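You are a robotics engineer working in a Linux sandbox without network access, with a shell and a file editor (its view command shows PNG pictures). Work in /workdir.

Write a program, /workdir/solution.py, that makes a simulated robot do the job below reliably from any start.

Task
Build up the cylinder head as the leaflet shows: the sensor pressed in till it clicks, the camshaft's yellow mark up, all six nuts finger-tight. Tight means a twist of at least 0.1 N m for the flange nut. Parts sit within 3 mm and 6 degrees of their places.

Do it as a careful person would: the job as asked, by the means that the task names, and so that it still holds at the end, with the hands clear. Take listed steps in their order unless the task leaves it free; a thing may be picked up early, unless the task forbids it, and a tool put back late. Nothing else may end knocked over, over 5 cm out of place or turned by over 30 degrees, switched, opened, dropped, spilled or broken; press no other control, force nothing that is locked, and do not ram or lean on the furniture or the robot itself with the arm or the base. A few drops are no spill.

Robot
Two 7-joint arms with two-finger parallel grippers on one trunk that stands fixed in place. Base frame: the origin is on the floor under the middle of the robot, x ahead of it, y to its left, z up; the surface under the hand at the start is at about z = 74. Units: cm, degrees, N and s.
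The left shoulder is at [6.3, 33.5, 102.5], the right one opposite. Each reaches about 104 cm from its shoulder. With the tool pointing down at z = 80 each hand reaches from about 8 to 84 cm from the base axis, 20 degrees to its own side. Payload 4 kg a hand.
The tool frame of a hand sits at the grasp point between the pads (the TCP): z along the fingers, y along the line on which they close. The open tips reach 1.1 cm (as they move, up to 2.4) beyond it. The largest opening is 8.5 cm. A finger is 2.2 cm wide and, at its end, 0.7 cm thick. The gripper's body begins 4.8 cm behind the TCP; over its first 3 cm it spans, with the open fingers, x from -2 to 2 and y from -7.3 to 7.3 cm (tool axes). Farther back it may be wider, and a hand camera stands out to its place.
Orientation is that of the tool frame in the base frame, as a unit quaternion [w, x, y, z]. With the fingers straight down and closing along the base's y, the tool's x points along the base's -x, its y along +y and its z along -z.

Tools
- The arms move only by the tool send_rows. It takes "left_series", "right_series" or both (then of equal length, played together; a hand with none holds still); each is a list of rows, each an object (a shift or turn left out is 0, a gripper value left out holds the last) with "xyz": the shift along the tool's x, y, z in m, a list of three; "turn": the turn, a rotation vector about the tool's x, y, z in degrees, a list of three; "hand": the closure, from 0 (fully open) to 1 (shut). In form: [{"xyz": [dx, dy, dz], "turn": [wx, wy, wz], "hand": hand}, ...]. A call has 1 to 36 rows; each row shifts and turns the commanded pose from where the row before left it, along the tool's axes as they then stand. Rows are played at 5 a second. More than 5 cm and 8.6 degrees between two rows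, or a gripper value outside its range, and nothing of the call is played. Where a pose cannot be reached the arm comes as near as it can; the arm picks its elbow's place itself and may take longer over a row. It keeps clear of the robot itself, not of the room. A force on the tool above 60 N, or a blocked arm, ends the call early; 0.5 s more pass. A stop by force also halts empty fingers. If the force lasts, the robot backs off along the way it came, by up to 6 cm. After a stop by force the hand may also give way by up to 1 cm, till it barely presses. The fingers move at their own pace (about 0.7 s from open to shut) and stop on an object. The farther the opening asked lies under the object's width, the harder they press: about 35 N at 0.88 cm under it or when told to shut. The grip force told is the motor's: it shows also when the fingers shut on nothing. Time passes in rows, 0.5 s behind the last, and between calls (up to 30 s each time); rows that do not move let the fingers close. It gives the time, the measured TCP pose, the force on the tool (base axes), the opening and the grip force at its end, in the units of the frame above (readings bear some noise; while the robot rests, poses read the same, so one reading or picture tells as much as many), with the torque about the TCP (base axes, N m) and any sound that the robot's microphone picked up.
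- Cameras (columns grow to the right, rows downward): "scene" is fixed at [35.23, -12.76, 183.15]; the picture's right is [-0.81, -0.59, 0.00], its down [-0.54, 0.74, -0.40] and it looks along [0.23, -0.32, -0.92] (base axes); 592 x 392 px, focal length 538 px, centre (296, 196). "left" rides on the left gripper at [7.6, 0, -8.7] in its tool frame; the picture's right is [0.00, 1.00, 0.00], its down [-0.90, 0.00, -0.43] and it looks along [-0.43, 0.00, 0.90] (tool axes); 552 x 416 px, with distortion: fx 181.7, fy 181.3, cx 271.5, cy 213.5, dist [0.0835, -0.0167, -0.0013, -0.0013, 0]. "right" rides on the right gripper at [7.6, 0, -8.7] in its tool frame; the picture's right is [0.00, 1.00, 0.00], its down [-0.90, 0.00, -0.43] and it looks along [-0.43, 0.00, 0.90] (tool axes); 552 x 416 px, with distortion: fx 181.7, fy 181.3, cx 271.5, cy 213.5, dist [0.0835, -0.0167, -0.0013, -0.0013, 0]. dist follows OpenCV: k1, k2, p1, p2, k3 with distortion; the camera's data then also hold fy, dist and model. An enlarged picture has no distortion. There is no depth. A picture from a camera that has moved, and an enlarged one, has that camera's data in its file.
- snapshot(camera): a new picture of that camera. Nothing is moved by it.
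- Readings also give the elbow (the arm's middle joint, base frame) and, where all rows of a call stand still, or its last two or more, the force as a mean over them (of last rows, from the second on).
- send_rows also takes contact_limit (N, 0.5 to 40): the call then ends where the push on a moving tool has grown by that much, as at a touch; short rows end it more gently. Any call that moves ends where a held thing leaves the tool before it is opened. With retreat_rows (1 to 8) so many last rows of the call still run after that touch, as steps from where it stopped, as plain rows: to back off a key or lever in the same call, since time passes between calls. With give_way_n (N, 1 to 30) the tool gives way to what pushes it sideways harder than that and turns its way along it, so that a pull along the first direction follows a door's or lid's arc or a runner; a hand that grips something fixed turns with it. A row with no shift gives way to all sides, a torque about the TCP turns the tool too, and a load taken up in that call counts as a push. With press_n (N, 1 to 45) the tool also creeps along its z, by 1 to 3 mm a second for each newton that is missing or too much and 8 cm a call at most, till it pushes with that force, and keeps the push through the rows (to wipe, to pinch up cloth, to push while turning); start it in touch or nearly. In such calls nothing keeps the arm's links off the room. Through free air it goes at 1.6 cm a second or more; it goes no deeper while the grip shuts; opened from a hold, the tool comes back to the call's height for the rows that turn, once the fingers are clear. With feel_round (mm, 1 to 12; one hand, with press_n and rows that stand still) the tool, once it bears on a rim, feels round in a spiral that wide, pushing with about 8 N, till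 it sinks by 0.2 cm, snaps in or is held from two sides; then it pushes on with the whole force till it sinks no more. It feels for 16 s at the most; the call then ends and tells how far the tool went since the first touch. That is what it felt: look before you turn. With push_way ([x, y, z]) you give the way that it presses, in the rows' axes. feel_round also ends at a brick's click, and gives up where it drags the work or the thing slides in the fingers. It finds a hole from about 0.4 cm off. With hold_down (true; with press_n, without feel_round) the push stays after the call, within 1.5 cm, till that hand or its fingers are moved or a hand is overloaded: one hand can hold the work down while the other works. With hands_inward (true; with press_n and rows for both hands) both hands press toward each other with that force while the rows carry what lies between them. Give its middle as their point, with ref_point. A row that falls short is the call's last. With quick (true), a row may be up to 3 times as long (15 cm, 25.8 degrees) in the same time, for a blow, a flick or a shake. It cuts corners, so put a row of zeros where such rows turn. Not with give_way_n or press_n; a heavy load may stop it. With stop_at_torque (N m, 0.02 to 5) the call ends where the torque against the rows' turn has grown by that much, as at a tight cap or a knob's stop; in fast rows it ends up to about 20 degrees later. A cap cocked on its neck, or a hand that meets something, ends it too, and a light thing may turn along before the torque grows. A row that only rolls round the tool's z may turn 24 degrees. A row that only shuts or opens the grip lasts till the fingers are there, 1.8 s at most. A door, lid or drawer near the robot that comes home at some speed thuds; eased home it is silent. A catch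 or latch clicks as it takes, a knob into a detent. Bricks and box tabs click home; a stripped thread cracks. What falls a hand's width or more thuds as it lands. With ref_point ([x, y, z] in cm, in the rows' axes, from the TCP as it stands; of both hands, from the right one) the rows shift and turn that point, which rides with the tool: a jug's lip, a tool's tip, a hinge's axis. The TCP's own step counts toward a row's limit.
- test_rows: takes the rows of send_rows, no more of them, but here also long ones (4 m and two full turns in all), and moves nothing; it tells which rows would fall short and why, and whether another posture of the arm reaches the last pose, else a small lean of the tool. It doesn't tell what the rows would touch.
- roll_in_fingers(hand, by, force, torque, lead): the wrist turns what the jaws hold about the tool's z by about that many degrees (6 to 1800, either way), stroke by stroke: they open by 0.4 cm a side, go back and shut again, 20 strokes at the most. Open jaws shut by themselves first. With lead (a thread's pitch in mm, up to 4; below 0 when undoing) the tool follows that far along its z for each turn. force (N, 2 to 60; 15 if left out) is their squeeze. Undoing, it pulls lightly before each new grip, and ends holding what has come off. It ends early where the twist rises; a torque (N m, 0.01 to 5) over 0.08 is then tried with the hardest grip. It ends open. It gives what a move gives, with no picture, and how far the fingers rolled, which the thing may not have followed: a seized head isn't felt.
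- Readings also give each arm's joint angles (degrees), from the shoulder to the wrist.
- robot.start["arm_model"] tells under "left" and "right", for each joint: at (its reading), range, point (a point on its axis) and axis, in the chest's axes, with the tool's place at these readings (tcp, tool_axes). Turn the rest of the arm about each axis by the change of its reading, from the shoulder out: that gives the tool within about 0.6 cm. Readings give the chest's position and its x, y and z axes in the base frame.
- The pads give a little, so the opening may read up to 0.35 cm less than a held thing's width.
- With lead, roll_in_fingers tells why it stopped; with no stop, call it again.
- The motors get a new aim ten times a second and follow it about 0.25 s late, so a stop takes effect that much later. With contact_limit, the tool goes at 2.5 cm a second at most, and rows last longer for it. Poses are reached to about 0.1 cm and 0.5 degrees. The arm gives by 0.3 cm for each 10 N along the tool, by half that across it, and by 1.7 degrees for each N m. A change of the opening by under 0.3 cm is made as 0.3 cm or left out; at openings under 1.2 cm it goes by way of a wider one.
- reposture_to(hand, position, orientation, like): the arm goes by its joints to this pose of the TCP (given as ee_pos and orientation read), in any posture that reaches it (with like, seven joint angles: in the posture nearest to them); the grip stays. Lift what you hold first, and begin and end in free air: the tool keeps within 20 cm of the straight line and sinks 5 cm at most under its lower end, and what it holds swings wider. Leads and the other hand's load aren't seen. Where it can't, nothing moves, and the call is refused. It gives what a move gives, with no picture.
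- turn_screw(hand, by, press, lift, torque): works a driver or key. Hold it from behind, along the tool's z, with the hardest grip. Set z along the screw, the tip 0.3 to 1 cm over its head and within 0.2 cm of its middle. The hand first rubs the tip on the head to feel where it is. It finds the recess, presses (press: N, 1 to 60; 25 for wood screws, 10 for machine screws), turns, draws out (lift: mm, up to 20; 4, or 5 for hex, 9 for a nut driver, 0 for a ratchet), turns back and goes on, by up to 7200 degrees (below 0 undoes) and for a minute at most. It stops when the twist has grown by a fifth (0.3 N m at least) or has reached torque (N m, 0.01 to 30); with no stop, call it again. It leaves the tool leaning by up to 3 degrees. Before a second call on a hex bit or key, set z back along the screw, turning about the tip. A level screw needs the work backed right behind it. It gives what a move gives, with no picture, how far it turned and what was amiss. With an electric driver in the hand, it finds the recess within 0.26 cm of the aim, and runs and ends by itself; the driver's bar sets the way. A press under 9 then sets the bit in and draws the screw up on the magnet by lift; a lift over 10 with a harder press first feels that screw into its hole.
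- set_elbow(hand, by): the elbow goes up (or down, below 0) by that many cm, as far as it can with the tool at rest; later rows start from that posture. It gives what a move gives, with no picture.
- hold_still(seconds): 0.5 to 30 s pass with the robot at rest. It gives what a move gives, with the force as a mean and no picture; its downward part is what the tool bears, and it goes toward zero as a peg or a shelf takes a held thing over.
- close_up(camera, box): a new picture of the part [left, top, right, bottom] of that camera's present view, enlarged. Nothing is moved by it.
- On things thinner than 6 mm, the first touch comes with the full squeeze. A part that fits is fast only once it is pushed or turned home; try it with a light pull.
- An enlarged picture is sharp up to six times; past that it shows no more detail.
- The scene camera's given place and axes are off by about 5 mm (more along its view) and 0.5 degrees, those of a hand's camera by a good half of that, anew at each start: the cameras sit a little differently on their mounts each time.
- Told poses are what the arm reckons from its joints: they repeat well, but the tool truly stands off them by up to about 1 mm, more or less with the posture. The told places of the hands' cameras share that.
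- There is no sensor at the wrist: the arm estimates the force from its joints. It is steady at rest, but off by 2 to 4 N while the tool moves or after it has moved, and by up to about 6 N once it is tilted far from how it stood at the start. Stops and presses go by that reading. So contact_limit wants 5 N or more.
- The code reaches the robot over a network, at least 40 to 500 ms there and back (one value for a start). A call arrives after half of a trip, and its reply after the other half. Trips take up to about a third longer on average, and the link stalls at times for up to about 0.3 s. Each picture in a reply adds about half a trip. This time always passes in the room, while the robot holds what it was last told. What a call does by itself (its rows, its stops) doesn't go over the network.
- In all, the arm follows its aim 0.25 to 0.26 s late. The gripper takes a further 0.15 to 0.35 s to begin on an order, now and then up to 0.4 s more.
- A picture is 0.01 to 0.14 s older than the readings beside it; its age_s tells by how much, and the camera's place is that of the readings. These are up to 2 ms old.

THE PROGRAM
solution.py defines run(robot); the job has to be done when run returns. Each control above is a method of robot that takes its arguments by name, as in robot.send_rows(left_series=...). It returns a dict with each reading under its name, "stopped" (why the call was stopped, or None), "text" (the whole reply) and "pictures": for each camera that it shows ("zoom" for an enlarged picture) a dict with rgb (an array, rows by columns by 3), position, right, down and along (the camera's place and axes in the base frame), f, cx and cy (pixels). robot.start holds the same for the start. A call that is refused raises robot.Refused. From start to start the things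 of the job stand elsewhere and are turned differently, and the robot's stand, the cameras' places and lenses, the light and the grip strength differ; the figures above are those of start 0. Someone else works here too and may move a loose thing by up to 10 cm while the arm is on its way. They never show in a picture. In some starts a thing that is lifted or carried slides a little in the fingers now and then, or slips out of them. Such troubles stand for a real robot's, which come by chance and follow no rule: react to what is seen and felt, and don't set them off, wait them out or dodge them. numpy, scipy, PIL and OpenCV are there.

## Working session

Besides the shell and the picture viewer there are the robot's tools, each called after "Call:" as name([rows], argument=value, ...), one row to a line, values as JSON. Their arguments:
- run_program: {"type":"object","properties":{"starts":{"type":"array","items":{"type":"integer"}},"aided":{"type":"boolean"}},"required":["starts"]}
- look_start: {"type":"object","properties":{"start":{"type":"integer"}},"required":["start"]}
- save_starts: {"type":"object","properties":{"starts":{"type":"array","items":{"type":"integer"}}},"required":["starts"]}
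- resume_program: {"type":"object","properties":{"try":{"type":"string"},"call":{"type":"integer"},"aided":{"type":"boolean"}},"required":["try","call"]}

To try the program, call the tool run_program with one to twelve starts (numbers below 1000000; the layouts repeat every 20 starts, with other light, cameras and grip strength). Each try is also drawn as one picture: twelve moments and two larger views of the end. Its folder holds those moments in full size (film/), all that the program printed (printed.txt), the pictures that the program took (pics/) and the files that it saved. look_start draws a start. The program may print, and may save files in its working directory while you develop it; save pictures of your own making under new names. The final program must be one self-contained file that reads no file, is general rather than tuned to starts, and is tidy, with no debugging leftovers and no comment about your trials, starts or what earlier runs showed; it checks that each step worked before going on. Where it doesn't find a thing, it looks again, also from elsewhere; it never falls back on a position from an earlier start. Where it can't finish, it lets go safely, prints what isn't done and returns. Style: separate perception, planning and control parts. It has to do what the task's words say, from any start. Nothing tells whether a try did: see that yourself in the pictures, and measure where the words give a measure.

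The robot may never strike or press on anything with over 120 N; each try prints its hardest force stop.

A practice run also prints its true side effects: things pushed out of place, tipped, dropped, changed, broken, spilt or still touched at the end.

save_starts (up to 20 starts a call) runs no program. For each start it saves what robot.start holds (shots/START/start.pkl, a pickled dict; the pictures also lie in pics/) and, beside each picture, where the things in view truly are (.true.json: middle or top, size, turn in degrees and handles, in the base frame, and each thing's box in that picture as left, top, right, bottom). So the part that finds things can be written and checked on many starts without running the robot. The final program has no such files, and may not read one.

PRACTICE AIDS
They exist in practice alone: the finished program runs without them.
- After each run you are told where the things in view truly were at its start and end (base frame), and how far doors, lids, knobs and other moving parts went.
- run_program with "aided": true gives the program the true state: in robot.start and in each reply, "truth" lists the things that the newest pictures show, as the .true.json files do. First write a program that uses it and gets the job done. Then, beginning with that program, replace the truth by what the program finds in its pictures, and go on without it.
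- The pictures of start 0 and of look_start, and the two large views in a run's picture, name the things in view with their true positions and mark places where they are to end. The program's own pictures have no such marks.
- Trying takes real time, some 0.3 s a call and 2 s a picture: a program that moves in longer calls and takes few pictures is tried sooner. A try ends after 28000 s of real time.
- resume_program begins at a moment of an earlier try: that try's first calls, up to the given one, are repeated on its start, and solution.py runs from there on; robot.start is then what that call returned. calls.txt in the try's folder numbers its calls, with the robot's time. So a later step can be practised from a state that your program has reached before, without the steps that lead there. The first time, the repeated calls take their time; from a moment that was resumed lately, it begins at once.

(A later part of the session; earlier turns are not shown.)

```bash
cd /workdir; cat src/00_geometry.py src/10_models.py src/15_kinds.py
```

```text
"""Builds up a cylinder head: lash adjusters, roller followers, sensor, camshaft, caps, nuts.

Units are cm, degrees, N and s. Poses are 4 x 4 matrices.
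The file has five parts: geometry, models, perception, planning and control.
"""
from dataclasses import dataclass, field
from functools import cached_property, lru_cache

import cv2
import numpy as np
from scipy import fft
from scipy.spatial.transform import Rotation

# ======================================================================================
# Geometry
# ======================================================================================

X, Y, Z = np.eye(3)


def unit(v):
    v = np.asarray(v, float)
    return v / (np.linalg.norm(v, axis=-1, keepdims=True) + 1e-12)


def pose_of(rotation=np.eye(3), position=(0, 0, 0)):
    pose = np.eye(4)
    pose[:3, :3], pose[:3, 3] = rotation, position
    return pose


def shift(x=0.0, y=0.0, z=0.0):
    return pose_of(position=(x, y, z))


def turn(axis, angle):
    return pose_of(cv2.Rodrigues(unit(axis) * np.radians(angle))[0])


def nudge(step):
    """The pose made of a shift step[:3] and a rotation vector step[3:]."""
    return pose_of(cv2.Rodrigues(np.radians(np.asarray(step[3:], float)))[0], step[:3])


def inverse(pose):
    back = pose[:3, :3].T
    return pose_of(back, -back @ pose[:3, 3])


def carry(pose, points):
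    return np.asarray(points, float) @ pose[:3, :3].T + pose[:3, 3]


def moved(pose, offset):
    """The pose shifted by an offset that is given in the outer frame."""
    return pose_of(pose[:3, :3], pose[:3, 3] + offset)


def step_between(a, b):
    """Shift and rotation vector that lead from pose a to pose b, in a's axes."""
    change = inverse(a) @ b
    return np.r_[change[:3, 3], Rotation.from_matrix(change[:3, :3]).as_rotvec(degrees=True)]


def gap_between(a, b):
    """Distance and angle between two poses."""
    step = step_between(a, b)
    return np.linalg.norm(step[:3]), np.linalg.norm(step[3:])


def angle_between(a, b):
    return np.degrees(np.arccos(np.clip(np.sum(unit(a) * unit(b), -1), -1, 1)))


def angle_about(axis, a, b):
    """The signed angle from a to b, seen along the axis."""
    a, b = a - axis * (a @ axis), b - axis * (b @ axis)
    return np.degrees(np.arctan2(np.linalg.det([a, b, axis]), a @ b))


def aligning(a, b):
    """The smallest rotation that turns direction a into direction b."""
    axis = np.cross(a, b)
    if np.linalg.norm(axis) < 1e-9:
        axis = np.cross(a, X if abs(unit(a)[0]) < 0.9 else Y)
    return turn(axis, angle_between(a, b))


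def wrapped(angle, period=360.0):
    return (angle + period / 2) % period - period / 2


def heading(direction):
    return np.degrees(np.arctan2(direction[1], direction[0]))


def pointing_down(position, yaw):
    """The tool pose with the fingers straight down and the camera on the side of yaw."""
    return moved(turn(Z, yaw) @ turn(X, 180), position)


# ======================================================================================
# Models: the shapes of the parts, the fixtures and the gripper
# ======================================================================================
#
# A body is a set of convex prisms and an outline. Each row of an outline is one sample of
# an edge: its point (3), its tangent (3), the radius of the cylinder whose flank it stands
# for (0 for a sharp edge) and how deep it lies sunk in a hole.

MATERIALS = ("bench", "wood", "plate", "alloy", "steel", "dark", "brass", "blue", "paper")
ROUND = 12
NO_EDGES = np.zeros((0, 8))


def lifted(flat, height, axis):
    """Points of a cross-section, put at a height along one of the axes."""
    flat = np.atleast_2d(np.asarray(flat, float))
    return np.roll(np.c_[np.full(len(flat), float(height)), flat], axis, axis=1)


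def polygon(sides, radius, centre=(0, 0)):
    angles = 2 * np.pi * np.arange(sides) / sides
    return centre + radius * np.c_[np.cos(angles), np.sin(angles)]


def line(a, b, flank=0.0):
    a, b = np.asarray(a, float), np.asarray(b, float)
    count = int(np.ceil(7 * np.linalg.norm(b - a) ** 0.6))
    along = (np.arange(count)[:, None] + 0.5) / count
    return np.c_[a + along * (b - a), np.tile([*unit(b - a), flank, 0.0], (count, 1))]


def path(*points):
    return np.vstack([line(a, b) for a, b in zip(points, points[1:])])


def loop(section, height, axis=2):
    points = lifted(section, height, axis)
    return path(*points, points[0])


def ring(radius, height, axis=2, centre=(0, 0), arc=(0, 360), sunk=0.0):
    count = int(np.ceil(30 * radius ** 0.6 * (arc[1] - arc[0]) / 360))
    angles = np.radians(arc[0] + (arc[1] - arc[0]) * (np.arange(count) + 0.5) / count)
    spokes = np.c_[np.cos(angles), np.sin(angles)]
    return np.c_[lifted(centre + radius * spokes, height, axis),
                 lifted(spokes[:, ::-1] * [-1, 1], 0, axis), np.tile([0.0, sunk], (count, 1))]


@dataclass
class Body:
    corners: np.ndarray     # prisms x 2 ROUND x 3
    planes: np.ndarray      # prisms x (ROUND + 2) x 4; inside, normal . point + offset < 0
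    materials: np.ndarray
    outline: np.ndarray

    def at(self, pose):
        outline = self.outline.copy()
        outline[:, :3] = carry(pose, outline[:, :3])
        outline[:, 3:6] = outline[:, 3:6] @ pose[:3, :3].T
        return Body(carry(pose, self.corners), self.planes @ inverse(pose), self.materials, outline)

    def with_edges(self, *edges):
        return Body(self.corners, self.planes, self.materials, np.vstack([self.outline, *edges]))

    def plain(self):
        """The same prisms without an outline."""
        return Body(self.corners, self.planes, self.materials, NO_EDGES)

    def only(self, chosen):
        return Body(self.corners[chosen], self.planes[chosen], self.materials[chosen], NO_EDGES)

    @property
    def points(self):
        return self.corners.reshape(-1, 3)

    def skin(self, spacing):
        """Points that cover the prisms' surfaces."""
        points = []
        for corners in self.corners:
            low, high = corners[:ROUND], corners[ROUND:]
            rim = np.vstack([np.linspace(a, b, int(np.ceil(np.linalg.norm(b - a) / spacing)), False)
                             for a, b in zip(low, np.roll(low, -1, 0))])
            rise = high[0] - low[0]
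            points += [rim + part * rise for part in
                       np.linspace(0, 1, int(np.ceil(np.linalg.norm(rise) / spacing / 2)) + 1)]
            inner = (rim[::2] + rim.mean(0)) / 2
            points += [inner, inner + rise]
        points = np.vstack(points)
        return points[np.sort(np.unique(np.round(points / spacing * 3), return_index=True, axis=0)[1])]

    def contains(self, points, margin):
        """Whether each point lies in one of the prisms, or within the margin of one."""
        heights = np.float32(points) @ np.float32(self.planes[..., :3].reshape(-1, 3).T)
        heights = heights.reshape(*heights.shape[:-1], *self.planes.shape[:2]) + np.float32(self.planes[..., 3])
        return heights.max(-1).min(-1) < margin

    def crossings(self, starts, directions, shrink=0.0):
        """How far along each ray it enters and leaves each prism (rays x prisms)."""
        flat = self.planes.reshape(-1, 4).astype(np.float32)
        shape = (-1, *self.planes.shape[:2])
        height = (np.float32(starts) @ flat[:, :3].T + flat[:, 3] + shrink).reshape(shape)
        rate = (np.float32(directions) @ flat[:, :3].T).reshape(shape)
        reach = -height / np.where(np.abs(rate) < 1e-6, np.float32(1e-6), rate)
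        enters = rate <= -1e-6
        return np.where(enters, reach, -np.inf).max(2), np.where(enters, np.inf, reach).min(2)


def join(*bodies):
    return Body(*(np.concatenate([getattr(body, name) for body in bodies])
                  for name in ("corners", "planes", "materials", "outline")))


def prism(material, section, low, high, axis=2):
    """A convex cross-section, drawn out along one of the axes."""
    section = np.asarray(section, float)
    sides = np.roll(section, -1, 0) - section
    normals = unit(sides[:, ::-1] * [1, -1])
    normals *= np.sign(np.sum(normals * (section - section.mean(0)), 1))[:, None]
    order = np.minimum(np.arange(ROUND), len(section) - 1)
    walls = np.c_[lifted(normals, 0, axis), -np.sum(normals * section, 1)][order]
    planes = np.vstack([walls, [*np.eye(3)[axis], -high], [*-np.eye(3)[axis], low]])
    ends = lifted(section, low, axis), lifted(section, high, axis)
    outline = np.vstack([loop(section, low, axis), loop(section, high, axis), *map(line, *ends)])
    return Body(np.vstack([end[order] for end in ends])[None], planes[None],
                np.array([MATERIALS.index(material)]), outline)


def rectangle(a, b):
    return [(a[0], b[0]), (a[1], b[0]), (a[1], b[1]), (a[0], b[1])]


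def box(material, x, y, z):
    return prism(material, rectangle(x, y), *z)


def cylinder(material, radius, low, high, axis=2, centre=(0, 0)):
    ends = lifted(centre, low, axis)[0], lifted(centre, high, axis)[0]
    return prism(material, polygon(ROUND, radius, centre), low, high, axis).plain().with_edges(
        ring(radius, low, axis, centre), ring(radius, high, axis, centre),
        line(*ends, radius), line(*ends, -radius))


def bar(material, a, b, radius, across):
    """A link with blunt ends from a to b in the y-z plane."""
    along = unit(np.subtract(b, a)) * radius
    side = along[::-1] * [1, -1]
    section = [a + side, b + side, b + along + side / 2, b + along - side / 2,
               b - side, a - side, a - along - side / 2, a - along + side / 2]
    return prism(material, section, -across, across, 0).plain()


def socket(radius, top, centre=(0, 0)):
    """The dark mouth of a hole."""
    return cylinder("dark", radius, top - 0.01, top, centre=centre).plain().with_edges(
        ring(radius, top, centre=centre))


def both(half):
    return -half, half


# --- The head. Its x runs along the camshaft, its y to the back; z is zero on the bench.

VALVE_X = (-7.0, -3.5, 3.5, 7.0)
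TOWER_X = (-10.5, 0.0, 10.5)
BORE_Y, STUD_Y = -2.2, 2.4
BOSS = (8.8, 4.6)
PLATE_TOP, DECK, RAIL_TOP, BOSS_TOP, CAM_AXIS, STUD_TOP = 0.8, 6.2, 7.2, 8.4, 11.3, 14.25
REST_AXIS = 4.1


def head_body():
    pieces = [box("plate", both(15.9), both(7.2), (0, PLATE_TOP)),
              box("alloy", both(12.4), both(6.0), (PLATE_TOP, DECK)).plain(),
              box("alloy", both(9.35), (-3.2, -1.2), (DECK, RAIL_TOP)),
              cylinder("alloy", 1.0, DECK, BOSS_TOP, centre=BOSS)]
    edges = [loop(rectangle(both(12.4), both(6.0)), 7.0), ring(0.72, BOSS_TOP, centre=BOSS),
             loop(rectangle(both(11.8), both(5.4)), 7.0)]
    for side in (-1, 1):
        pieces += [box("alloy", both(12.4), sorted((5.4 * side, 6.0 * side)), (DECK, 7.0)).plain(),
                   box("alloy", sorted((11.8 * side, 12.4 * side)), both(6.0), (DECK, 7.0)).plain()]
        pieces += [cylinder("alloy", 0.8, PLATE_TOP, 1.5, centre=(x, 5.8 * side)).plain()
                   for x in both(14.3)]
    for x in (-7.9, -2.6, 2.6, 7.9):
        pieces.append(cylinder("dark", 0.4, -7.3, -6.0, 1, (3.45, x)).plain())
    for x in VALVE_X:
        valve = (x, -BORE_Y)
        pieces += [cylinder("dark", 1.15, DECK, 7.7, centre=valve).plain(),
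                   cylinder("alloy", 1.25, 7.7, 7.9, centre=valve).plain(),
                   cylinder("alloy", 0.3, 7.9, 8.55, centre=valve).plain()]
        edges += [ring(1.25, 7.9, centre=valve), ring(0.3, 8.55, centre=valve),
                  ring(0.74, RAIL_TOP, centre=(x, BORE_Y)),
                  ring(0.62, RAIL_TOP - 0.2, centre=(x, BORE_Y), sunk=0.4)]
    for x in TOWER_X:
        faces = (x - 0.9, x + 0.9)
        pieces.append(box("alloy", faces, both(3.27), (DECK, CAM_AXIS - 1.225)).plain())
        edges += [ring(1.225, face, 0, (0, CAM_AXIS), arc=(180, 360)) for face in faces]
        for side in (-1, 1):
            post = sorted((1.225 * side, 3.27 * side))
            pieces += [box("alloy", faces, post, (CAM_AXIS - 1.225, CAM_AXIS)).plain(),
                       cylinder("dark", 0.4, CAM_AXIS, STUD_TOP, centre=(x, STUD_Y * side))]
            edges += [loop(rectangle(faces, post), CAM_AXIS)]
            edges += [line((face, 3.27 * side, DECK), (face, 3.27 * side, CAM_AXIS)) for face in faces]
    return join(*pieces).with_edges(*edges)


def rest_body():
    pieces = [box("wood", both(11.75), both(2.6), (0, 0.65))]
    for x in (-10.5, 10.5):
        for side in (-1, 1):
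            jaw = np.array([(0, 0.65), (2.6, 0.65), (2.6, 4.4), (2.0, 4.4), (0, 2.4)]) * (side, 1)
            pieces.append(prism("wood", jaw, x - 0.7, x + 0.7, 0).plain().with_edges(
                *(path(*lifted(jaw[1:], face, 0)) for face in (x - 0.7, x + 0.7)),
                *map(line, lifted(jaw[2:4], x - 0.7, 0), lifted(jaw[2:4], x + 0.7, 0))))
    return join(*pieces)


def tray_body():
    return join(box("wood", both(8.5), both(7.0), (0, 0.85)), box("wood", both(8.0), (3.3, 6.3), (0.85, 2.2)),
                *(socket(0.655, 2.2, (x, 4.8)) for x in (-6, -2, 2, 6)))


def block_body():
    return join(box("wood", both(2.2), both(2.2), (0, 2.1)), socket(0.76, 2.1))


def leaflet_body():
    return box("paper", both(21.0), (0, 0.4), (0.7, 30.4)).at(turn(X, -30))


# --- The parts, each upright as it sits in the head.

def adjuster_body():
    return join(cylinder("steel", 0.6, 0.1, 1.18), cylinder("dark", 0.6, 1.18, 1.475).plain(),
                cylinder("steel", 0.6, 1.475, 2.9), cylinder("steel", 0.45, 2.9, 3.41),
                cylinder("steel", 0.29, 3.41, 3.6).plain()).with_edges(ring(0.29, 3.6))


def follower_body():
    cheek = [(-1.32, 0), (2.93, 0), (2.93, 0.79), (0.88, 1.37), (-1.32, 1.37)]
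    pieces = [box("dark", both(0.7), (-2.93, -1.32), (0, 0.88)).plain(),
              box("dark", both(0.5), (1.2, 2.85), (0.3, 0.72)).plain(),
              cylinder("alloy", 0.84, -0.46, 0.46, 0, (0, 0.885)),
              cylinder("brass", 0.6, 0.88, 1.2, centre=(0, -2.15)).plain(),
              cylinder("brass", 0.38, 1.2, 1.45, centre=(0, -2.15)).plain()]
    edges = [ring(0.6, 1.0, centre=(0, -2.15)), line((-0.5, 1.2, 0.72), (0.5, 1.2, 0.72))]
    edges += [line((-0.7, y, z), (0.7, y, z)) for y, z in ((-2.93, 0), (-2.93, 0.88), (2.9, 0.75))]
    for side in (-1, 1):
        pieces.append(prism("dark", cheek, *sorted((0.5 * side, 0.7 * side)), 0).plain())
        edges += [loop([(-2.93, 0), *cheek[1:], (-1.32, 0.88), (-2.93, 0.88)], 0.7 * side, 0),
                  path(*lifted(cheek[2:], 0.5 * side, 0)), ring(0.3, 0.7 * side, 0, (0, 0.885))]
    return join(*pieces).with_edges(*edges)


def sensor_body():
    return join(cylinder("dark", 0.69, -1.45, 0), cylinder("dark", 0.936, 0, 2.48),
                cylinder("blue", 0.643, 2.48, 3.56), cylinder("dark", 0.555, -1.62, -1.45).plain()
                ).with_edges(ring(0.555, -1.62), ring(0.69, -0.56), ring(0.69, -0.77))


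def camshaft_body():
    pieces = [cylinder("dark", 3.1, -13.85, -13.44, 0).plain(),
              cylinder("alloy", 0.9, -14.4, -13.85, 0).plain(),
              box("brass", (-13.97, -13.37), both(0.4), (1.75, 3.32))]
    bands = [(x - 1.0, x + 1.0, 1.2) for x in TOWER_X] + [(-1.39, -1.18, 1.56), (1.18, 1.39, 1.56)]
    bands += [(x - 0.54, x + 0.54, 1.3) for x in VALVE_X]
    pieces += [cylinder("alloy", radius, low, high, 0) for low, high, radius in bands]
    pieces += [cylinder("alloy", 1.05, x - 0.54, x + 0.54, 0, (0.8 if abs(x) > 5 else -0.8, 0)).plain()
               for x in VALVE_X]
    ends = np.sort([-13.44, 12.0, *np.ravel(np.array(bands)[:, :2])]).reshape(-1, 2)
    pieces += [cylinder("dark", 0.95, low, high, 0) for low, high in ends if high - low > 0.3]
    return join(*pieces)


def cap_body():
    pieces = [box("alloy", both(0.9), span, (low, 1.8)).plain()
              for span, low in (((-3.3, -1.1), 0), (both(1.1), 1.1), ((1.1, 3.3), 0))]
    edges = [loop(rectangle(both(0.9), both(3.3)), 1.8)]
    for side in (-1, 1):
        foot = lifted([(-0.9, 1.225 * side), (-0.9, 3.3 * side), (0.9, 3.3 * side), (0.9, 1.225 * side)], 0, 2)
        edges += [path(*foot, foot[0]), *(line(corner, corner + 1.8 * Z) for corner in foot[1:3]),
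                  ring(1.225, 0.9 * side, 0, arc=(0, 180), sunk=0.3),
                  *(ring(0.46, z, centre=(0, STUD_Y * side)) for z in (0, 1.8))]
    return join(*pieces).with_edges(*edges)


def nut_body():
    return join(cylinder("brass", 0.85, 0, 0.135), prism("brass", polygon(6, 0.75), 0.135, 1.1)
                ).with_edges(*(ring(0.43, z) for z in (0, 1.1)))


# --- The gripper, in the tool frame.

FULL_OPENING = 8.52
PAD_LENGTH, PAD_HALF_WIDTH = 3.75, 1.1
CAMERA_MOUNT = shift(7.66, 0, -8.7) @ turn(Y, -25.48) @ turn(Z, 90)


def fingertip(opening):
    """How far the fingertips reach beyond the TCP."""
    return np.sqrt(5.73 ** 2 - (opening / 2 - 0.55) ** 2) - 3.275


def fingers(opening):
    half, tip = opening / 2, fingertip(opening)
    knuckle = np.array([half + 2.5, tip - 5.05])
    driver = np.array([5.7, -6.55]) + np.array([0.5, -2.15]) * opening / FULL_OPENING
    finger = join(
        box("dark", both(PAD_HALF_WIDTH), (half, half + 0.7), (tip - PAD_LENGTH, tip)),
        prism("dark", [(half + 0.7, tip - 0.65), (half + 1.3, tip - 0.95),
                       (half + 1.4, tip - 4.4), (half + 0.7, tip - 4.4)], -0.7, 0.7, 0),
        bar("dark", np.array([half + 0.75, tip - 4.4]), knuckle, 0.6, 1.4),
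        bar("dark", knuckle, driver, 0.6, 1.4),
        bar("dark", driver, np.array([3.05, -9.0]), 0.6, 1.4),
        bar("dark", np.array([1.3, -7.7]), np.array([half + 0.75, tip - 4.4]), 0.6, 1.9))
    return join(finger, finger.at(turn(Z, 180)))


PALM = join(box("dark", both(1.1), both(1.55), (-5.7, -4.8)), box("dark", both(2.0), both(2.6), (-7.3, -5.65)))
WRIST = join(box("dark", both(3.0), both(3.8), (-10.0, -7.3)), cylinder("dark", 3.9, -14.0, -10.0),
             box("dark", (-5.4, -2.9), both(1.5), (-11.9, -8.3)),
             box("dark", (3.0, 9.8), both(1.3), (-11.5, -8.3)),
             box("dark", (0, 8.0), both(4.7), (-16.7, -13.8)), cylinder("dark", 4.4, -24.0, -14.0),
             cylinder("dark", 6.0, -37.0, -24.0))


def gripper_marks():
    """The edges of the wide open gripper that its own camera sees."""
    half = np.vstack([
        line((1.1, 4.929, -2.5), (1.1, 4.929, 0.5)), line((1.1, 4.415, -2.5), (1.1, 4.415, 0.5)),
        line((1.1, 4.48, 0.785), (1.1, 4.86, 0.785)), line((1.1, 4.48, -2.631), (1.1, 4.86, -2.631)),
        line((-1.1, 4.272, -2.4), (-1.1, 4.272, 0.5)), line((-0.7, 4.272, 1.126), (0.7, 4.272, 1.126)),
        path((1.052, 0, -5.062), (1.052, 0.786, -4.851), (1.052, 1.533, -4.851), (1.052, 1.533, -5.1)),
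        ring(0.117, 1.716, 0, (3.07, -5.671))])
    return PALM.only([]).with_edges(half, half * [1, -1, 1, 1, -1, 1, 1, 1])


class Relief:
    """The heights of the tops of things, on a grid that is laid out along the head's axes."""

    CELL, LOW, HIGH = 0.1, np.array([-80.0, -40.0]), np.array([85.0, 50.0])

    def __init__(self, frame, heights=None):
        self.frame = frame
        shape = np.int32((self.HIGH - self.LOW) / self.CELL)[::-1]
        self.heights = np.full(shape, frame[2, 3], np.float32) if heights is None else heights
        self.widenings = {}
        self.to_cells = np.float32(shift(*-self.LOW) @ inverse(frame))[:2] / np.float32(self.CELL)

    def cells(self, points):
        return np.float32(points) @ self.to_cells[:, :3].T + self.to_cells[:, 3]

    def raised_by(self, *bodies):
        heights = self.heights.copy()
        for body in bodies:
            for index, cells in enumerate(self.cells(body.corners)):
                low = np.maximum(np.int32(cells.min(0)), 0)
                high = np.minimum(np.int32(cells.max(0)) + 2, heights.shape[::-1])
                if np.any(high <= low):
                    continue
                rows, columns = np.mgrid[low[1]:high[1], low[0]:high[0]]
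                flat = np.c_[columns.ravel(), rows.ravel()] * self.CELL + self.LOW
                starts = carry(self.frame, lifted(flat, 0, 2)) * [1, 1, 0]
                enter, leave = body.only([index]).crossings(starts, [Z], -0.03)
                patch = heights[low[1]:high[1], low[0]:high[0]]
                np.maximum(patch, np.where(leave > enter, leave - 0.03, 0).reshape(patch.shape), out=patch)
        return Relief(self.frame, heights)

    def widened(self, margin):
        if margin not in self.widenings:
            change = cv2.dilate if margin > 0 else cv2.erode
            self.widenings[margin] = Relief(self.frame, change(self.heights, disc(abs(margin) / self.CELL)))
        return self.widenings[margin]

    def under(self, points):
        cells = self.cells(points)
        return cv2.remap(self.heights, cells.reshape(-1, *cells.shape[-2:]), None, cv2.INTER_NEAREST,
                         borderMode=cv2.BORDER_REPLICATE).reshape(cells.shape[:-1])

    def clearance(self, poses, points):
        """For each pose, how far the lowest of the points that it carries stays above the tops."""
        points = np.float32(np.c_[points, np.ones(len(points))].T)
        least = [np.zeros(0)]
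        for start in range(0, len(poses), 500):
            some = np.float32(poses[start:start + 500])
            columns, rows = ((axis @ some) @ points for axis in self.to_cells)
            tops = cv2.remap(self.heights, columns, rows, cv2.INTER_NEAREST, borderMode=cv2.BORDER_REPLICATE)
            least.append((some[:, 2] @ points - tops).min(1))
        return np.concatenate(least)


def disc(radius):
    size = 2 * int(round(radius)) + 1
    return cv2.getStructuringElement(cv2.MORPH_ELLIPSE, (size, size))


# --- What the program knows about each kind of thing.

@dataclass(eq=False)
class Kind:
    name: str
    body: Body
    middle: tuple           # centre of mass
    turns: int              # into how many equal steps a turn about its z leaves it alike
    rests: list             # the ways in which it can lie on a flat top, each with its like turns
    most: int = 1           # how many may be believed to be there

    @cached_property
    def skin(self):
        return self.body.skin(0.5)

    @cached_property
    def radius(self):
        return np.linalg.norm(self.skin - self.middle, axis=1).max()

    def laid(self, rest, yaw, spot):
        """Its pose when it lies in that way, with its middle over the spot."""
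        pose = turn(Z, yaw) @ rest @ shift(*-np.array(self.middle))
        return moved(pose, np.add(spot, [0, 0, -carry(pose, self.body.points)[:, 2].min()]))


UPRIGHT, OVERTURNED, ON_SIDE = np.eye(4), turn(Y, 180), turn(Y, 90)
ANY_TURN = 24

ADJUSTER = Kind("lash adjuster", adjuster_body(), (0, 0, 1.7), ANY_TURN,
                [(UPRIGHT, ANY_TURN), (ON_SIDE, 1)], 9)
FOLLOWER = Kind("roller follower", follower_body(), (0, -0.1, 0.65), 1,
                [(UPRIGHT, 1), (ON_SIDE, 1), (turn(Y, -90), 1), (OVERTURNED @ turn(X, -7), 1)], 9)
SENSOR = Kind("sensor", sensor_body(), (0, 0, 1.0), ANY_TURN, [(UPRIGHT, ANY_TURN), (ON_SIDE, 1)], 9)
CAMSHAFT = Kind("camshaft", camshaft_body(), (-2.0, 0, 0), 1, [(UPRIGHT, 1)])
CAP = Kind("bearing cap", cap_body(), (0, 0, 1.0), 2, [(UPRIGHT, 2), (ON_SIDE, 1), (OVERTURNED, 2)], 9)
NUT = Kind("flange nut", nut_body(), (0, 0, 0.5), 6,
           [(UPRIGHT, 6), (OVERTURNED, 6), (turn(X, -101), 1)], 12)
SMALL_KINDS = (ADJUSTER, FOLLOWER, SENSOR, CAP, NUT)

HEAD = Kind("cylinder head", head_body(), (0, 0, 0), 1, [(UPRIGHT, 1)])
LEAFLET = Kind("leaflet", leaflet_body(), (0, 0, 0), 1, [(UPRIGHT, 1)])
TRAY = Kind("tray", tray_body(), (0, 0, 0), 1, [(UPRIGHT, 1)])
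REST = Kind("camshaft rest", rest_body(), (0, 0, 0), 2, [(UPRIGHT, 2)])
BLOCK = Kind("block", block_body(), (0, 0, 0), 4, [(UPRIGHT, 4)])
WOODEN_KINDS = (TRAY, REST, BLOCK)


@dataclass(eq=False)
class Thing:
    kind: Kind
    pose: np.ndarray
    support: float = 1.0    # the share of its outline that the last picture bore out

    @property
    def body(self):
        return self.kind.body.at(self.pose)

    @property
    def middle(self):
        return carry(self.pose, self.kind.middle)

    @property
    def skin(self):
        return carry(self.pose, self.kind.skin)
```

```bash
cd /workdir; cat src/20_pictures.py
```

```text
# ======================================================================================
# Perception: pictures, colours and edges
# ======================================================================================

# For each material some typical looks: their share, then the mean and the spread of
# log(red / green), log(green / blue) and log(brightness), each less that of the bare bench.
LOOKS = {
    "bench": [(0.80, 0.01, 0.01, -0.03, 0.04, 0.03, 0.13),
              (0.15, -0.08, -0.03, 0.16, 0.04, 0.03, 0.14),
              (0.05, -0.04, -0.03, -0.44, 0.06, 0.04, 0.22)],
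    "wood": [(0.43, -0.31, 0.18, 0.59, 0.04, 0.04, 0.14),
             (0.38, -0.23, 0.25, 0.19, 0.04, 0.05, 0.25),
             (0.18, -0.10, 0.29, -0.46, 0.06, 0.11, 0.26)],
    "plate": [(0.72, -0.71, -0.34, -0.18, 0.08, 0.04, 0.32),
              (0.28, -0.49, -0.22, -0.18, 0.12, 0.06, 0.60)],
    "alloy": [(0.74, -0.49, -0.14, 0.66, 0.04, 0.03, 0.27),
              (0.17, -0.41, -0.11, -0.12, 0.08, 0.05, 0.32),
              (0.08, -0.21, -0.01, -0.53, 0.09, 0.09, 0.48)],
    "steel": [(0.54, -0.46, -0.15, 0.58, 0.06, 0.04, 0.32),
              (0.31, -0.15, -0.06, -0.24, 0.08, 0.04, 0.19),
              (0.15, 0.06, 0.02, -0.64, 0.07, 0.04, 0.21)],
    "dark": [(0.43, -0.50, -0.21, -0.11, 0.05, 0.04, 0.38),
             (0.41, -0.39, -0.15, -0.83, 0.09, 0.04, 0.37),
             (0.16, -0.15, -0.08, -1.15, 0.11, 0.07, 0.39)],
    "brass": [(0.44, -0.29, 0.76, 0.03, 0.06, 0.46, 0.29),
              (0.32, -0.15, 0.63, -0.60, 0.09, 0.30, 0.40),
              (0.24, -0.41, 0.26, 0.61, 0.06, 0.16, 0.27)],
    "blue": [(0.53, -0.97, -0.75, -0.19, 0.08, 0.04, 0.20),
             (0.47, -0.73, -0.63, -0.10, 0.12, 0.07, 0.37)],
    "paper": [(0.84, -0.49, -0.11, 0.82, 0.03, 0.03, 0.19),
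              (0.16, -0.40, -0.12, -0.10, 0.26, 0.13, 0.30)],
}
BENCH, WOOD, PLATE, ALLOY, STEEL, DARK, BRASS, BLUE, PAPER, UNKNOWN = range(len(MATERIALS) + 1)
ANY_LOOK = -1.4             # the log density of a colour about which nothing is known
EDGE_BINS = 8


class View:
    """A picture without distortion, with the camera's pose and what stands in its way."""

    def __init__(self, picture, pose, screen=None):
        self.rgb, self.pose, self.screen = picture["rgb"], pose, screen
        self.focal = picture["f"]
        self.centre = np.array([picture["cx"], picture["cy"]]) - 0.5
        self.size = np.array(self.rgb.shape[1::-1])

    @property
    def eye(self):
        return self.pose[:3, 3]

    def project(self, points):
        local = carry(inverse(self.pose), points)
        return local[..., :2] / np.maximum(local[..., 2:], 0.5) * self.focal + self.centre

    def rays(self, pixels):
        flat = (np.asarray(pixels, float) - self.centre) / self.focal
        return np.concatenate([flat, np.ones_like(flat[..., :1])], -1) @ self.pose[:3, :3].T

    def at_height(self, pixels, height):
        rays = self.rays(pixels)
        return self.eye + rays * (height - self.eye[2]) / np.minimum(rays[..., 2:], -0.05)

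    def scale(self, point):
        """Pixels for each cm at that point."""
        return self.focal / max(carry(inverse(self.pose), point)[2], 0.5)

    def scale_at_height(self, height):
        return self.scale(self.at_height(self.size / 2, height))

    def holds(self, pixels, border=4):
        return np.all((pixels > border) & (pixels < self.size - 1 - border), -1)

    def paint(self, canvas, body, origin=(0, 0), zoom=1.0, value=None):
        """Draws the body's prisms, the far ones first, each with its material's number."""
        pixels = np.clip((self.project(body.corners) - origin + 0.5) * zoom - 0.5, -5000, 5000)
        pixels = np.int32(pixels * 16)
        for index in np.argsort(-np.linalg.norm(body.corners.mean(1) - self.eye, axis=1)):
            cv2.fillConvexPoly(canvas, cv2.convexHull(pixels[index]),
                               int(body.materials[index] if value is None else value), cv2.LINE_8, 4)
        return canvas

    def mask(self, body, grow=0):
        mask = self.paint(np.zeros(self.size[::-1], np.uint8), body, value=1)
        return cv2.dilate(mask, disc(grow)) > 0

    @cached_property
    def blocked(self):
        return self.mask(self.screen, 6) if self.screen else np.zeros(self.size[::-1], bool)

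    @cached_property
    def looks(self):
        """The log density of each pixel's colour under each material, and last under none."""
        logs = np.log(cv2.GaussianBlur(np.float32(self.rgb), (0, 0), 0.7) + 6)
        red, green, blue = cv2.split(logs)
        channels = np.array([red - green, green - blue, (red + green + blue) / 3])
        hue, warmth, light = some = channels[:, ::4, ::4]
        reddish = (hue > 0.35) & (hue > warmth + 0.18)
        bench = np.median(some[:, reddish], 1) if reddish.mean() > 0.03 else (0.55, 0.22, np.median(light) - 0.4)
        channels -= np.float32(bench)[:, None, None]
        layers = []
        for material in MATERIALS:
            density = np.full(red.shape, 0.03 * np.exp(ANY_LOOK), np.float32)
            for share, *look in LOOKS[material]:
                misfit = sum(((value - mean) / spread) ** 2 for value, mean, spread
                             in zip(channels, look[:3], look[3:]))
                density += np.exp(-np.minimum(misfit, 40) / 2) * float(share / 15.75 / np.prod(look[3:]))
            layers.append(np.log(density))
        return np.array([*layers, np.full(red.shape, ANY_LOOK, np.float32)])

    @cached_property
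    def smooth(self):
        return cv2.GaussianBlur(np.sqrt(np.float32(self.rgb)), (0, 0), 0.8)

    @cached_property
    def slopes(self):
        """The gradient of the colour that changes most, and the weakest that counts as an edge."""
        dx, dy = (cv2.Sobel(self.smooth, cv2.CV_32F, *order, scale=1 / 8) for order in ((1, 0), (0, 1)))
        strongest = np.argmax(dx ** 2 + dy ** 2, 2)[..., None]
        dx, dy = (np.take_along_axis(d, strongest, 2)[..., 0] for d in (dx, dy))
        return dx, dy, max(0.07, 3.2 * np.percentile(np.hypot(dx, dy), 30))

    @cached_property
    def edge_distances(self):
        """For each direction of an edge, how far the nearest such edge is from each pixel."""
        dx, dy, least = self.slopes
        edges = cv2.Canny(np.int16(dx * 1000), np.int16(dy * 1000), 800 * least, 1300 * least,
                          L2gradient=True) > 0
        rows, columns = np.nonzero(edges)
        bins = np.arctan2(dy[edges], dx[edges]) / np.pi * EDGE_BINS
        elsewhere = np.ones((EDGE_BINS, *edges.shape), np.uint8)
        elsewhere[:, rows, columns] = np.abs(wrapped(bins - np.arange(EDGE_BINS)[:, None], EDGE_BINS)) > 1.15
        return np.array([cv2.distanceTransform(layer, cv2.DIST_L2, 3) for layer in elsewhere])

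    def edge_distance(self, columns, rows, normals):
        bins = np.int32(np.round(np.arctan2(normals[:, 1], normals[:, 0]) / np.pi * EDGE_BINS)) % EDGE_BINS
        width, height = np.int32(self.size)
        columns, rows = np.int32(columns + 0.5).clip(0, width - 1), np.int32(rows + 0.5).clip(0, height - 1)
        return self.edge_distances.take((bins * height + rows) * width + columns)

    def nearest_edges(self, pixels, normals, reach):
        """How far along each normal the best edge lies, and how much it can be trusted."""
        steps = np.arange(-reach - 2, reach + 3)
        across = pixels[:, None] + steps[:, None] * normals[:, None]
        tangents = normals[:, None, ::-1] * [1, -1]
        profile = sum(cv2.remap(self.smooth, np.float32(across + side * tangents), None, cv2.INTER_LINEAR)
                      for side in (-1.2, 0, 1.2)) / 3
        slope = np.linalg.norm(profile[:, 2:] - profile[:, :-2], axis=2) / 2
        before, middle, after = slope[:, :-2], slope[:, 1:-1], slope[:, 2:]
        peaks = (middle >= before) & (middle > after) & (middle > self.slopes[2])
        merit = peaks * np.sqrt(middle) * np.exp(-(steps[2:-2] / reach) ** 2)
        best = np.arange(len(pixels)), merit.argmax(1)
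        bend = np.minimum(before[best] - 2 * middle[best] + after[best], -1e-6)
        return (steps[2:-2][best[1]] + (before[best] - after[best]) / bend / 2,
                peaks[best] * np.minimum(middle[best] / 0.4, 1))


@dataclass
class Fit:
    pose: np.ndarray
    support: float = 0.0    # the share of the visible outline that lies on edges
    samples: int = 0


def outline_in(view, outline):
    """Where the outline's samples are, in space and in the picture, and their normals there."""
    points, tangents = outline[:, :3], outline[:, 3:6]
    points = points + outline[:, 6:7] * unit(np.cross(tangents, points - view.eye))
    pixels = view.project(points)
    return points, pixels, unit(view.project(points + 0.01 * tangents) - pixels)[:, ::-1] * [1, -1]


def visible_outline(view, body, screens):
    """Which samples of the placed body's outline the view shows."""
    points, pixels, _ = outline_in(view, body.outline)
    back = unit(view.eye - points)
    shown = view.holds(pixels) & (np.abs(np.sum(back * body.outline[:, 3:6], 1)) < 0.97)
    for other, shrink in ((body, 0.02), *((screen, 0.0) for screen in screens if screen)):
        if not shown.any():
            break
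        corners = view.project(other.corners)
        other = other.only(np.all((corners.max(1) > pixels[shown].min(0))
                                  & (corners.min(1) < pixels[shown].max(0)), 1))
        if len(other.planes):
            enter, leave = other.crossings(points[shown], back[shown], shrink)
            shown[shown] = ~np.any(leave > np.maximum(enter, 0.05 + body.outline[shown, 7:]), 1)
    return shown


def fit_edges(view, body, pose, frame, spread, screen=None, coarse=True):
    """Moves the body so that its outline falls on the picture's edges.

    It is free to shift along and to turn about the frame's axes by about the six spreads.
    """
    spread, step = np.asarray(spread, float), np.zeros(6)
    scale = view.scale(frame[:3, 3])
    chance = np.random.default_rng(0)

    def posed():
        return frame @ nudge(step * spread) @ inverse(frame) @ pose

    def linearised(shown):
        points, pixels, normals = outline_in(view, body.at(posed()).outline[shown])
        axes = frame[:3, :3].T
        motions = [*axes, *(np.radians(np.cross(axis, points - frame[:3, 3])) for axis in axes)]
        flow = np.stack([view.project(points + 0.01 * motion) - pixels for motion in motions], -1)
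        return pixels, normals, flow * 100 * spread

    for stage in ("coarse", "coarse", 3, 2, 2)[0 if coarse else 2:]:
        if stage != 2:
            shown = visible_outline(view, body.at(posed()), (view.screen, screen))
            if shown.sum() < 15:
                return Fit(pose)
        pixels, normals, flow = linearised(shown)
        if stage == "coarse":
            some = chance.permutation(len(pixels))[:250]
            step += best_guess(view, pixels[some], normals[some], flow[some], step, chance)
            continue
        offsets, trust = view.nearest_edges(pixels, normals, stage + int(scale / 50))
        rates, change = np.einsum("ni,nik->nk", normals, flow), np.zeros(6)
        for _ in range(6):
            weights = trust / (1 + ((rates @ change - offsets) / (0.3 * stage + scale / 200)) ** 2) ** 2
            change = np.linalg.solve(rates.T @ (rates * weights[:, None]) + np.eye(6),
                                     rates.T @ (weights * offsets) - step)
        step += change
    pixels, normals, _ = linearised(shown)
    near = view.edge_distance(*pixels.T, normals) <= max(1.0, 0.035 * scale)
    return Fit(posed(), near.mean(), len(near))


def best_guess(view, pixels, normals, flow, step, chance):
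    """The change, among random ones that narrow round by round, that best meets the edges."""
    mean, root = np.zeros(6), np.eye(6)
    for _ in range(7):
        guesses = mean + chance.standard_normal((300, 6)) @ root.T
        guesses[0] = mean
        slack = max(1.0, 0.4 * np.sqrt(np.mean((flow @ root) ** 2) * 6))
        distance = view.edge_distance(
            *(np.float32(pixels[:, axis] + guesses @ flow[:, axis].T) for axis in (0, 1)), normals)
        merit = np.mean(1 / (1 + (distance / slack) ** 2), 1) - 0.002 * np.sum((step + guesses) ** 2, 1)
        best = guesses[np.argsort(-merit)[:24]]
        mean, root = best.mean(0), np.linalg.cholesky(0.8 * np.cov(best.T) + 0.15 * root @ root.T)
    return best[0]


def gains_over(view, background):
    """How much better each material explains each pixel than the background that is expected.

    The last layer tells how far the background fails to explain it. Where nothing is
    expected, all layers are zero.
    """
    expected = np.full(background.shape, -np.inf, np.float32)
    for material in (BENCH, WOOD, PLATE):
        near = cv2.dilate(np.uint8(background == material), disc(2)) > 0
        np.maximum(expected, view.looks[material], out=expected, where=near)
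    gains = np.clip(view.looks - np.maximum(expected, ANY_LOOK), -3, 3)
    gains[UNKNOWN] = np.clip(ANY_LOOK - expected, 0, 3)
    gains[STEEL] = np.maximum(gains[STEEL], -0.3)                   # it mirrors the background
    gains[WOOD] = np.maximum(gains[WOOD], gains[UNKNOWN] - 3)       # other things may lie on it
    return gains * (background != UNKNOWN)


def match_colours(view, gains, body, poses, reach, detail=30):
    """Slides the body, in each of the poses, over the picture by up to reach cm.

    It gives the best place of each as (score, pose), the best first. The score counts the
    colour gain inside the body, less what is unexplained just round it, in cm2.
    """
    middle = carry(poses[0], body.points).mean(0)
    scale, centre = view.scale(middle), view.project(middle)
    half = max(np.abs(view.project(carry(pose, body.points)) - centre).max() for pose in poses)
    zoom = min(1.0, detail / 2 / half)
    inner, slide = int(half * zoom) + 4, int(np.ceil(reach * scale * zoom))
    origin = centre + 0.5 - (inner + 0.5) / zoom
    layers = [*np.unique(body.materials), UNKNOWN]
    corner, finer = centre - (inner + slide + 0.25) / zoom, 2 * (2 * (inner + slide) + 1)
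    window = np.array([cv2.resize(
        cv2.warpAffine(gains[layer], np.c_[np.eye(2) / zoom / 2, corner], (finer, finer),
                       flags=cv2.INTER_LINEAR | cv2.WARP_INVERSE_MAP),
        None, fx=0.5, fy=0.5, interpolation=cv2.INTER_AREA) for layer in layers])
    templates = []
    for pose in poses:
        labels = view.paint(np.full((2 * inner + 1,) * 2, UNKNOWN, np.uint8), body.at(pose), origin, zoom)
        template = np.float32(labels == np.array(layers)[:, None, None])
        template[-1] = -0.5 * (cv2.erode(template[-1], disc(1)) - cv2.erode(template[-1], disc(3)))
        templates.append(template)
    shape = (fft.next_fast_len(finer // 2, True),) * 2
    spectra = fft.rfft2(window, shape) * fft.rfft2(templates, shape).conj()
    found = []
    for pose, scores in zip(poses, fft.irfft2(spectra.sum(1), shape)[:, :2 * slide + 1, :2 * slide + 1]):
        _, score, _, place = cv2.minMaxLoc(scores)
        offset = view.at_height(centre + (np.array(place) - slide) / zoom, middle[2]) - middle
        found.append((score / (scale * zoom) ** 2, moved(pose, offset)))
    return sorted(found, key=lambda match: -match[0])


def blobs(mask, least):
    """The pixels (column, row) of each patch of the mask with at least that many, largest first."""
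    count, labels, stats, _ = cv2.connectedComponentsWithStats(np.uint8(mask))
    order = sorted(range(1, count), key=lambda index: -stats[index, cv2.CC_STAT_AREA])
    return [np.argwhere(labels == index)[:, ::-1] for index in order
            if stats[index, cv2.CC_STAT_AREA] >= least]


def true_mount(picture, mount):
    """The camera's pose on the tool, from a picture of the open fingers; None if they are not made out."""
    marks = gripper_marks()
    for size in (1.0, 0.4):
        fit = fit_edges(View(picture, mount), marks, np.eye(4), mount, size * np.array([0.3] * 3 + [0.5] * 3))
        mount = inverse(fit.pose) @ mount
    return mount if fit.support > 0.6 else None
```

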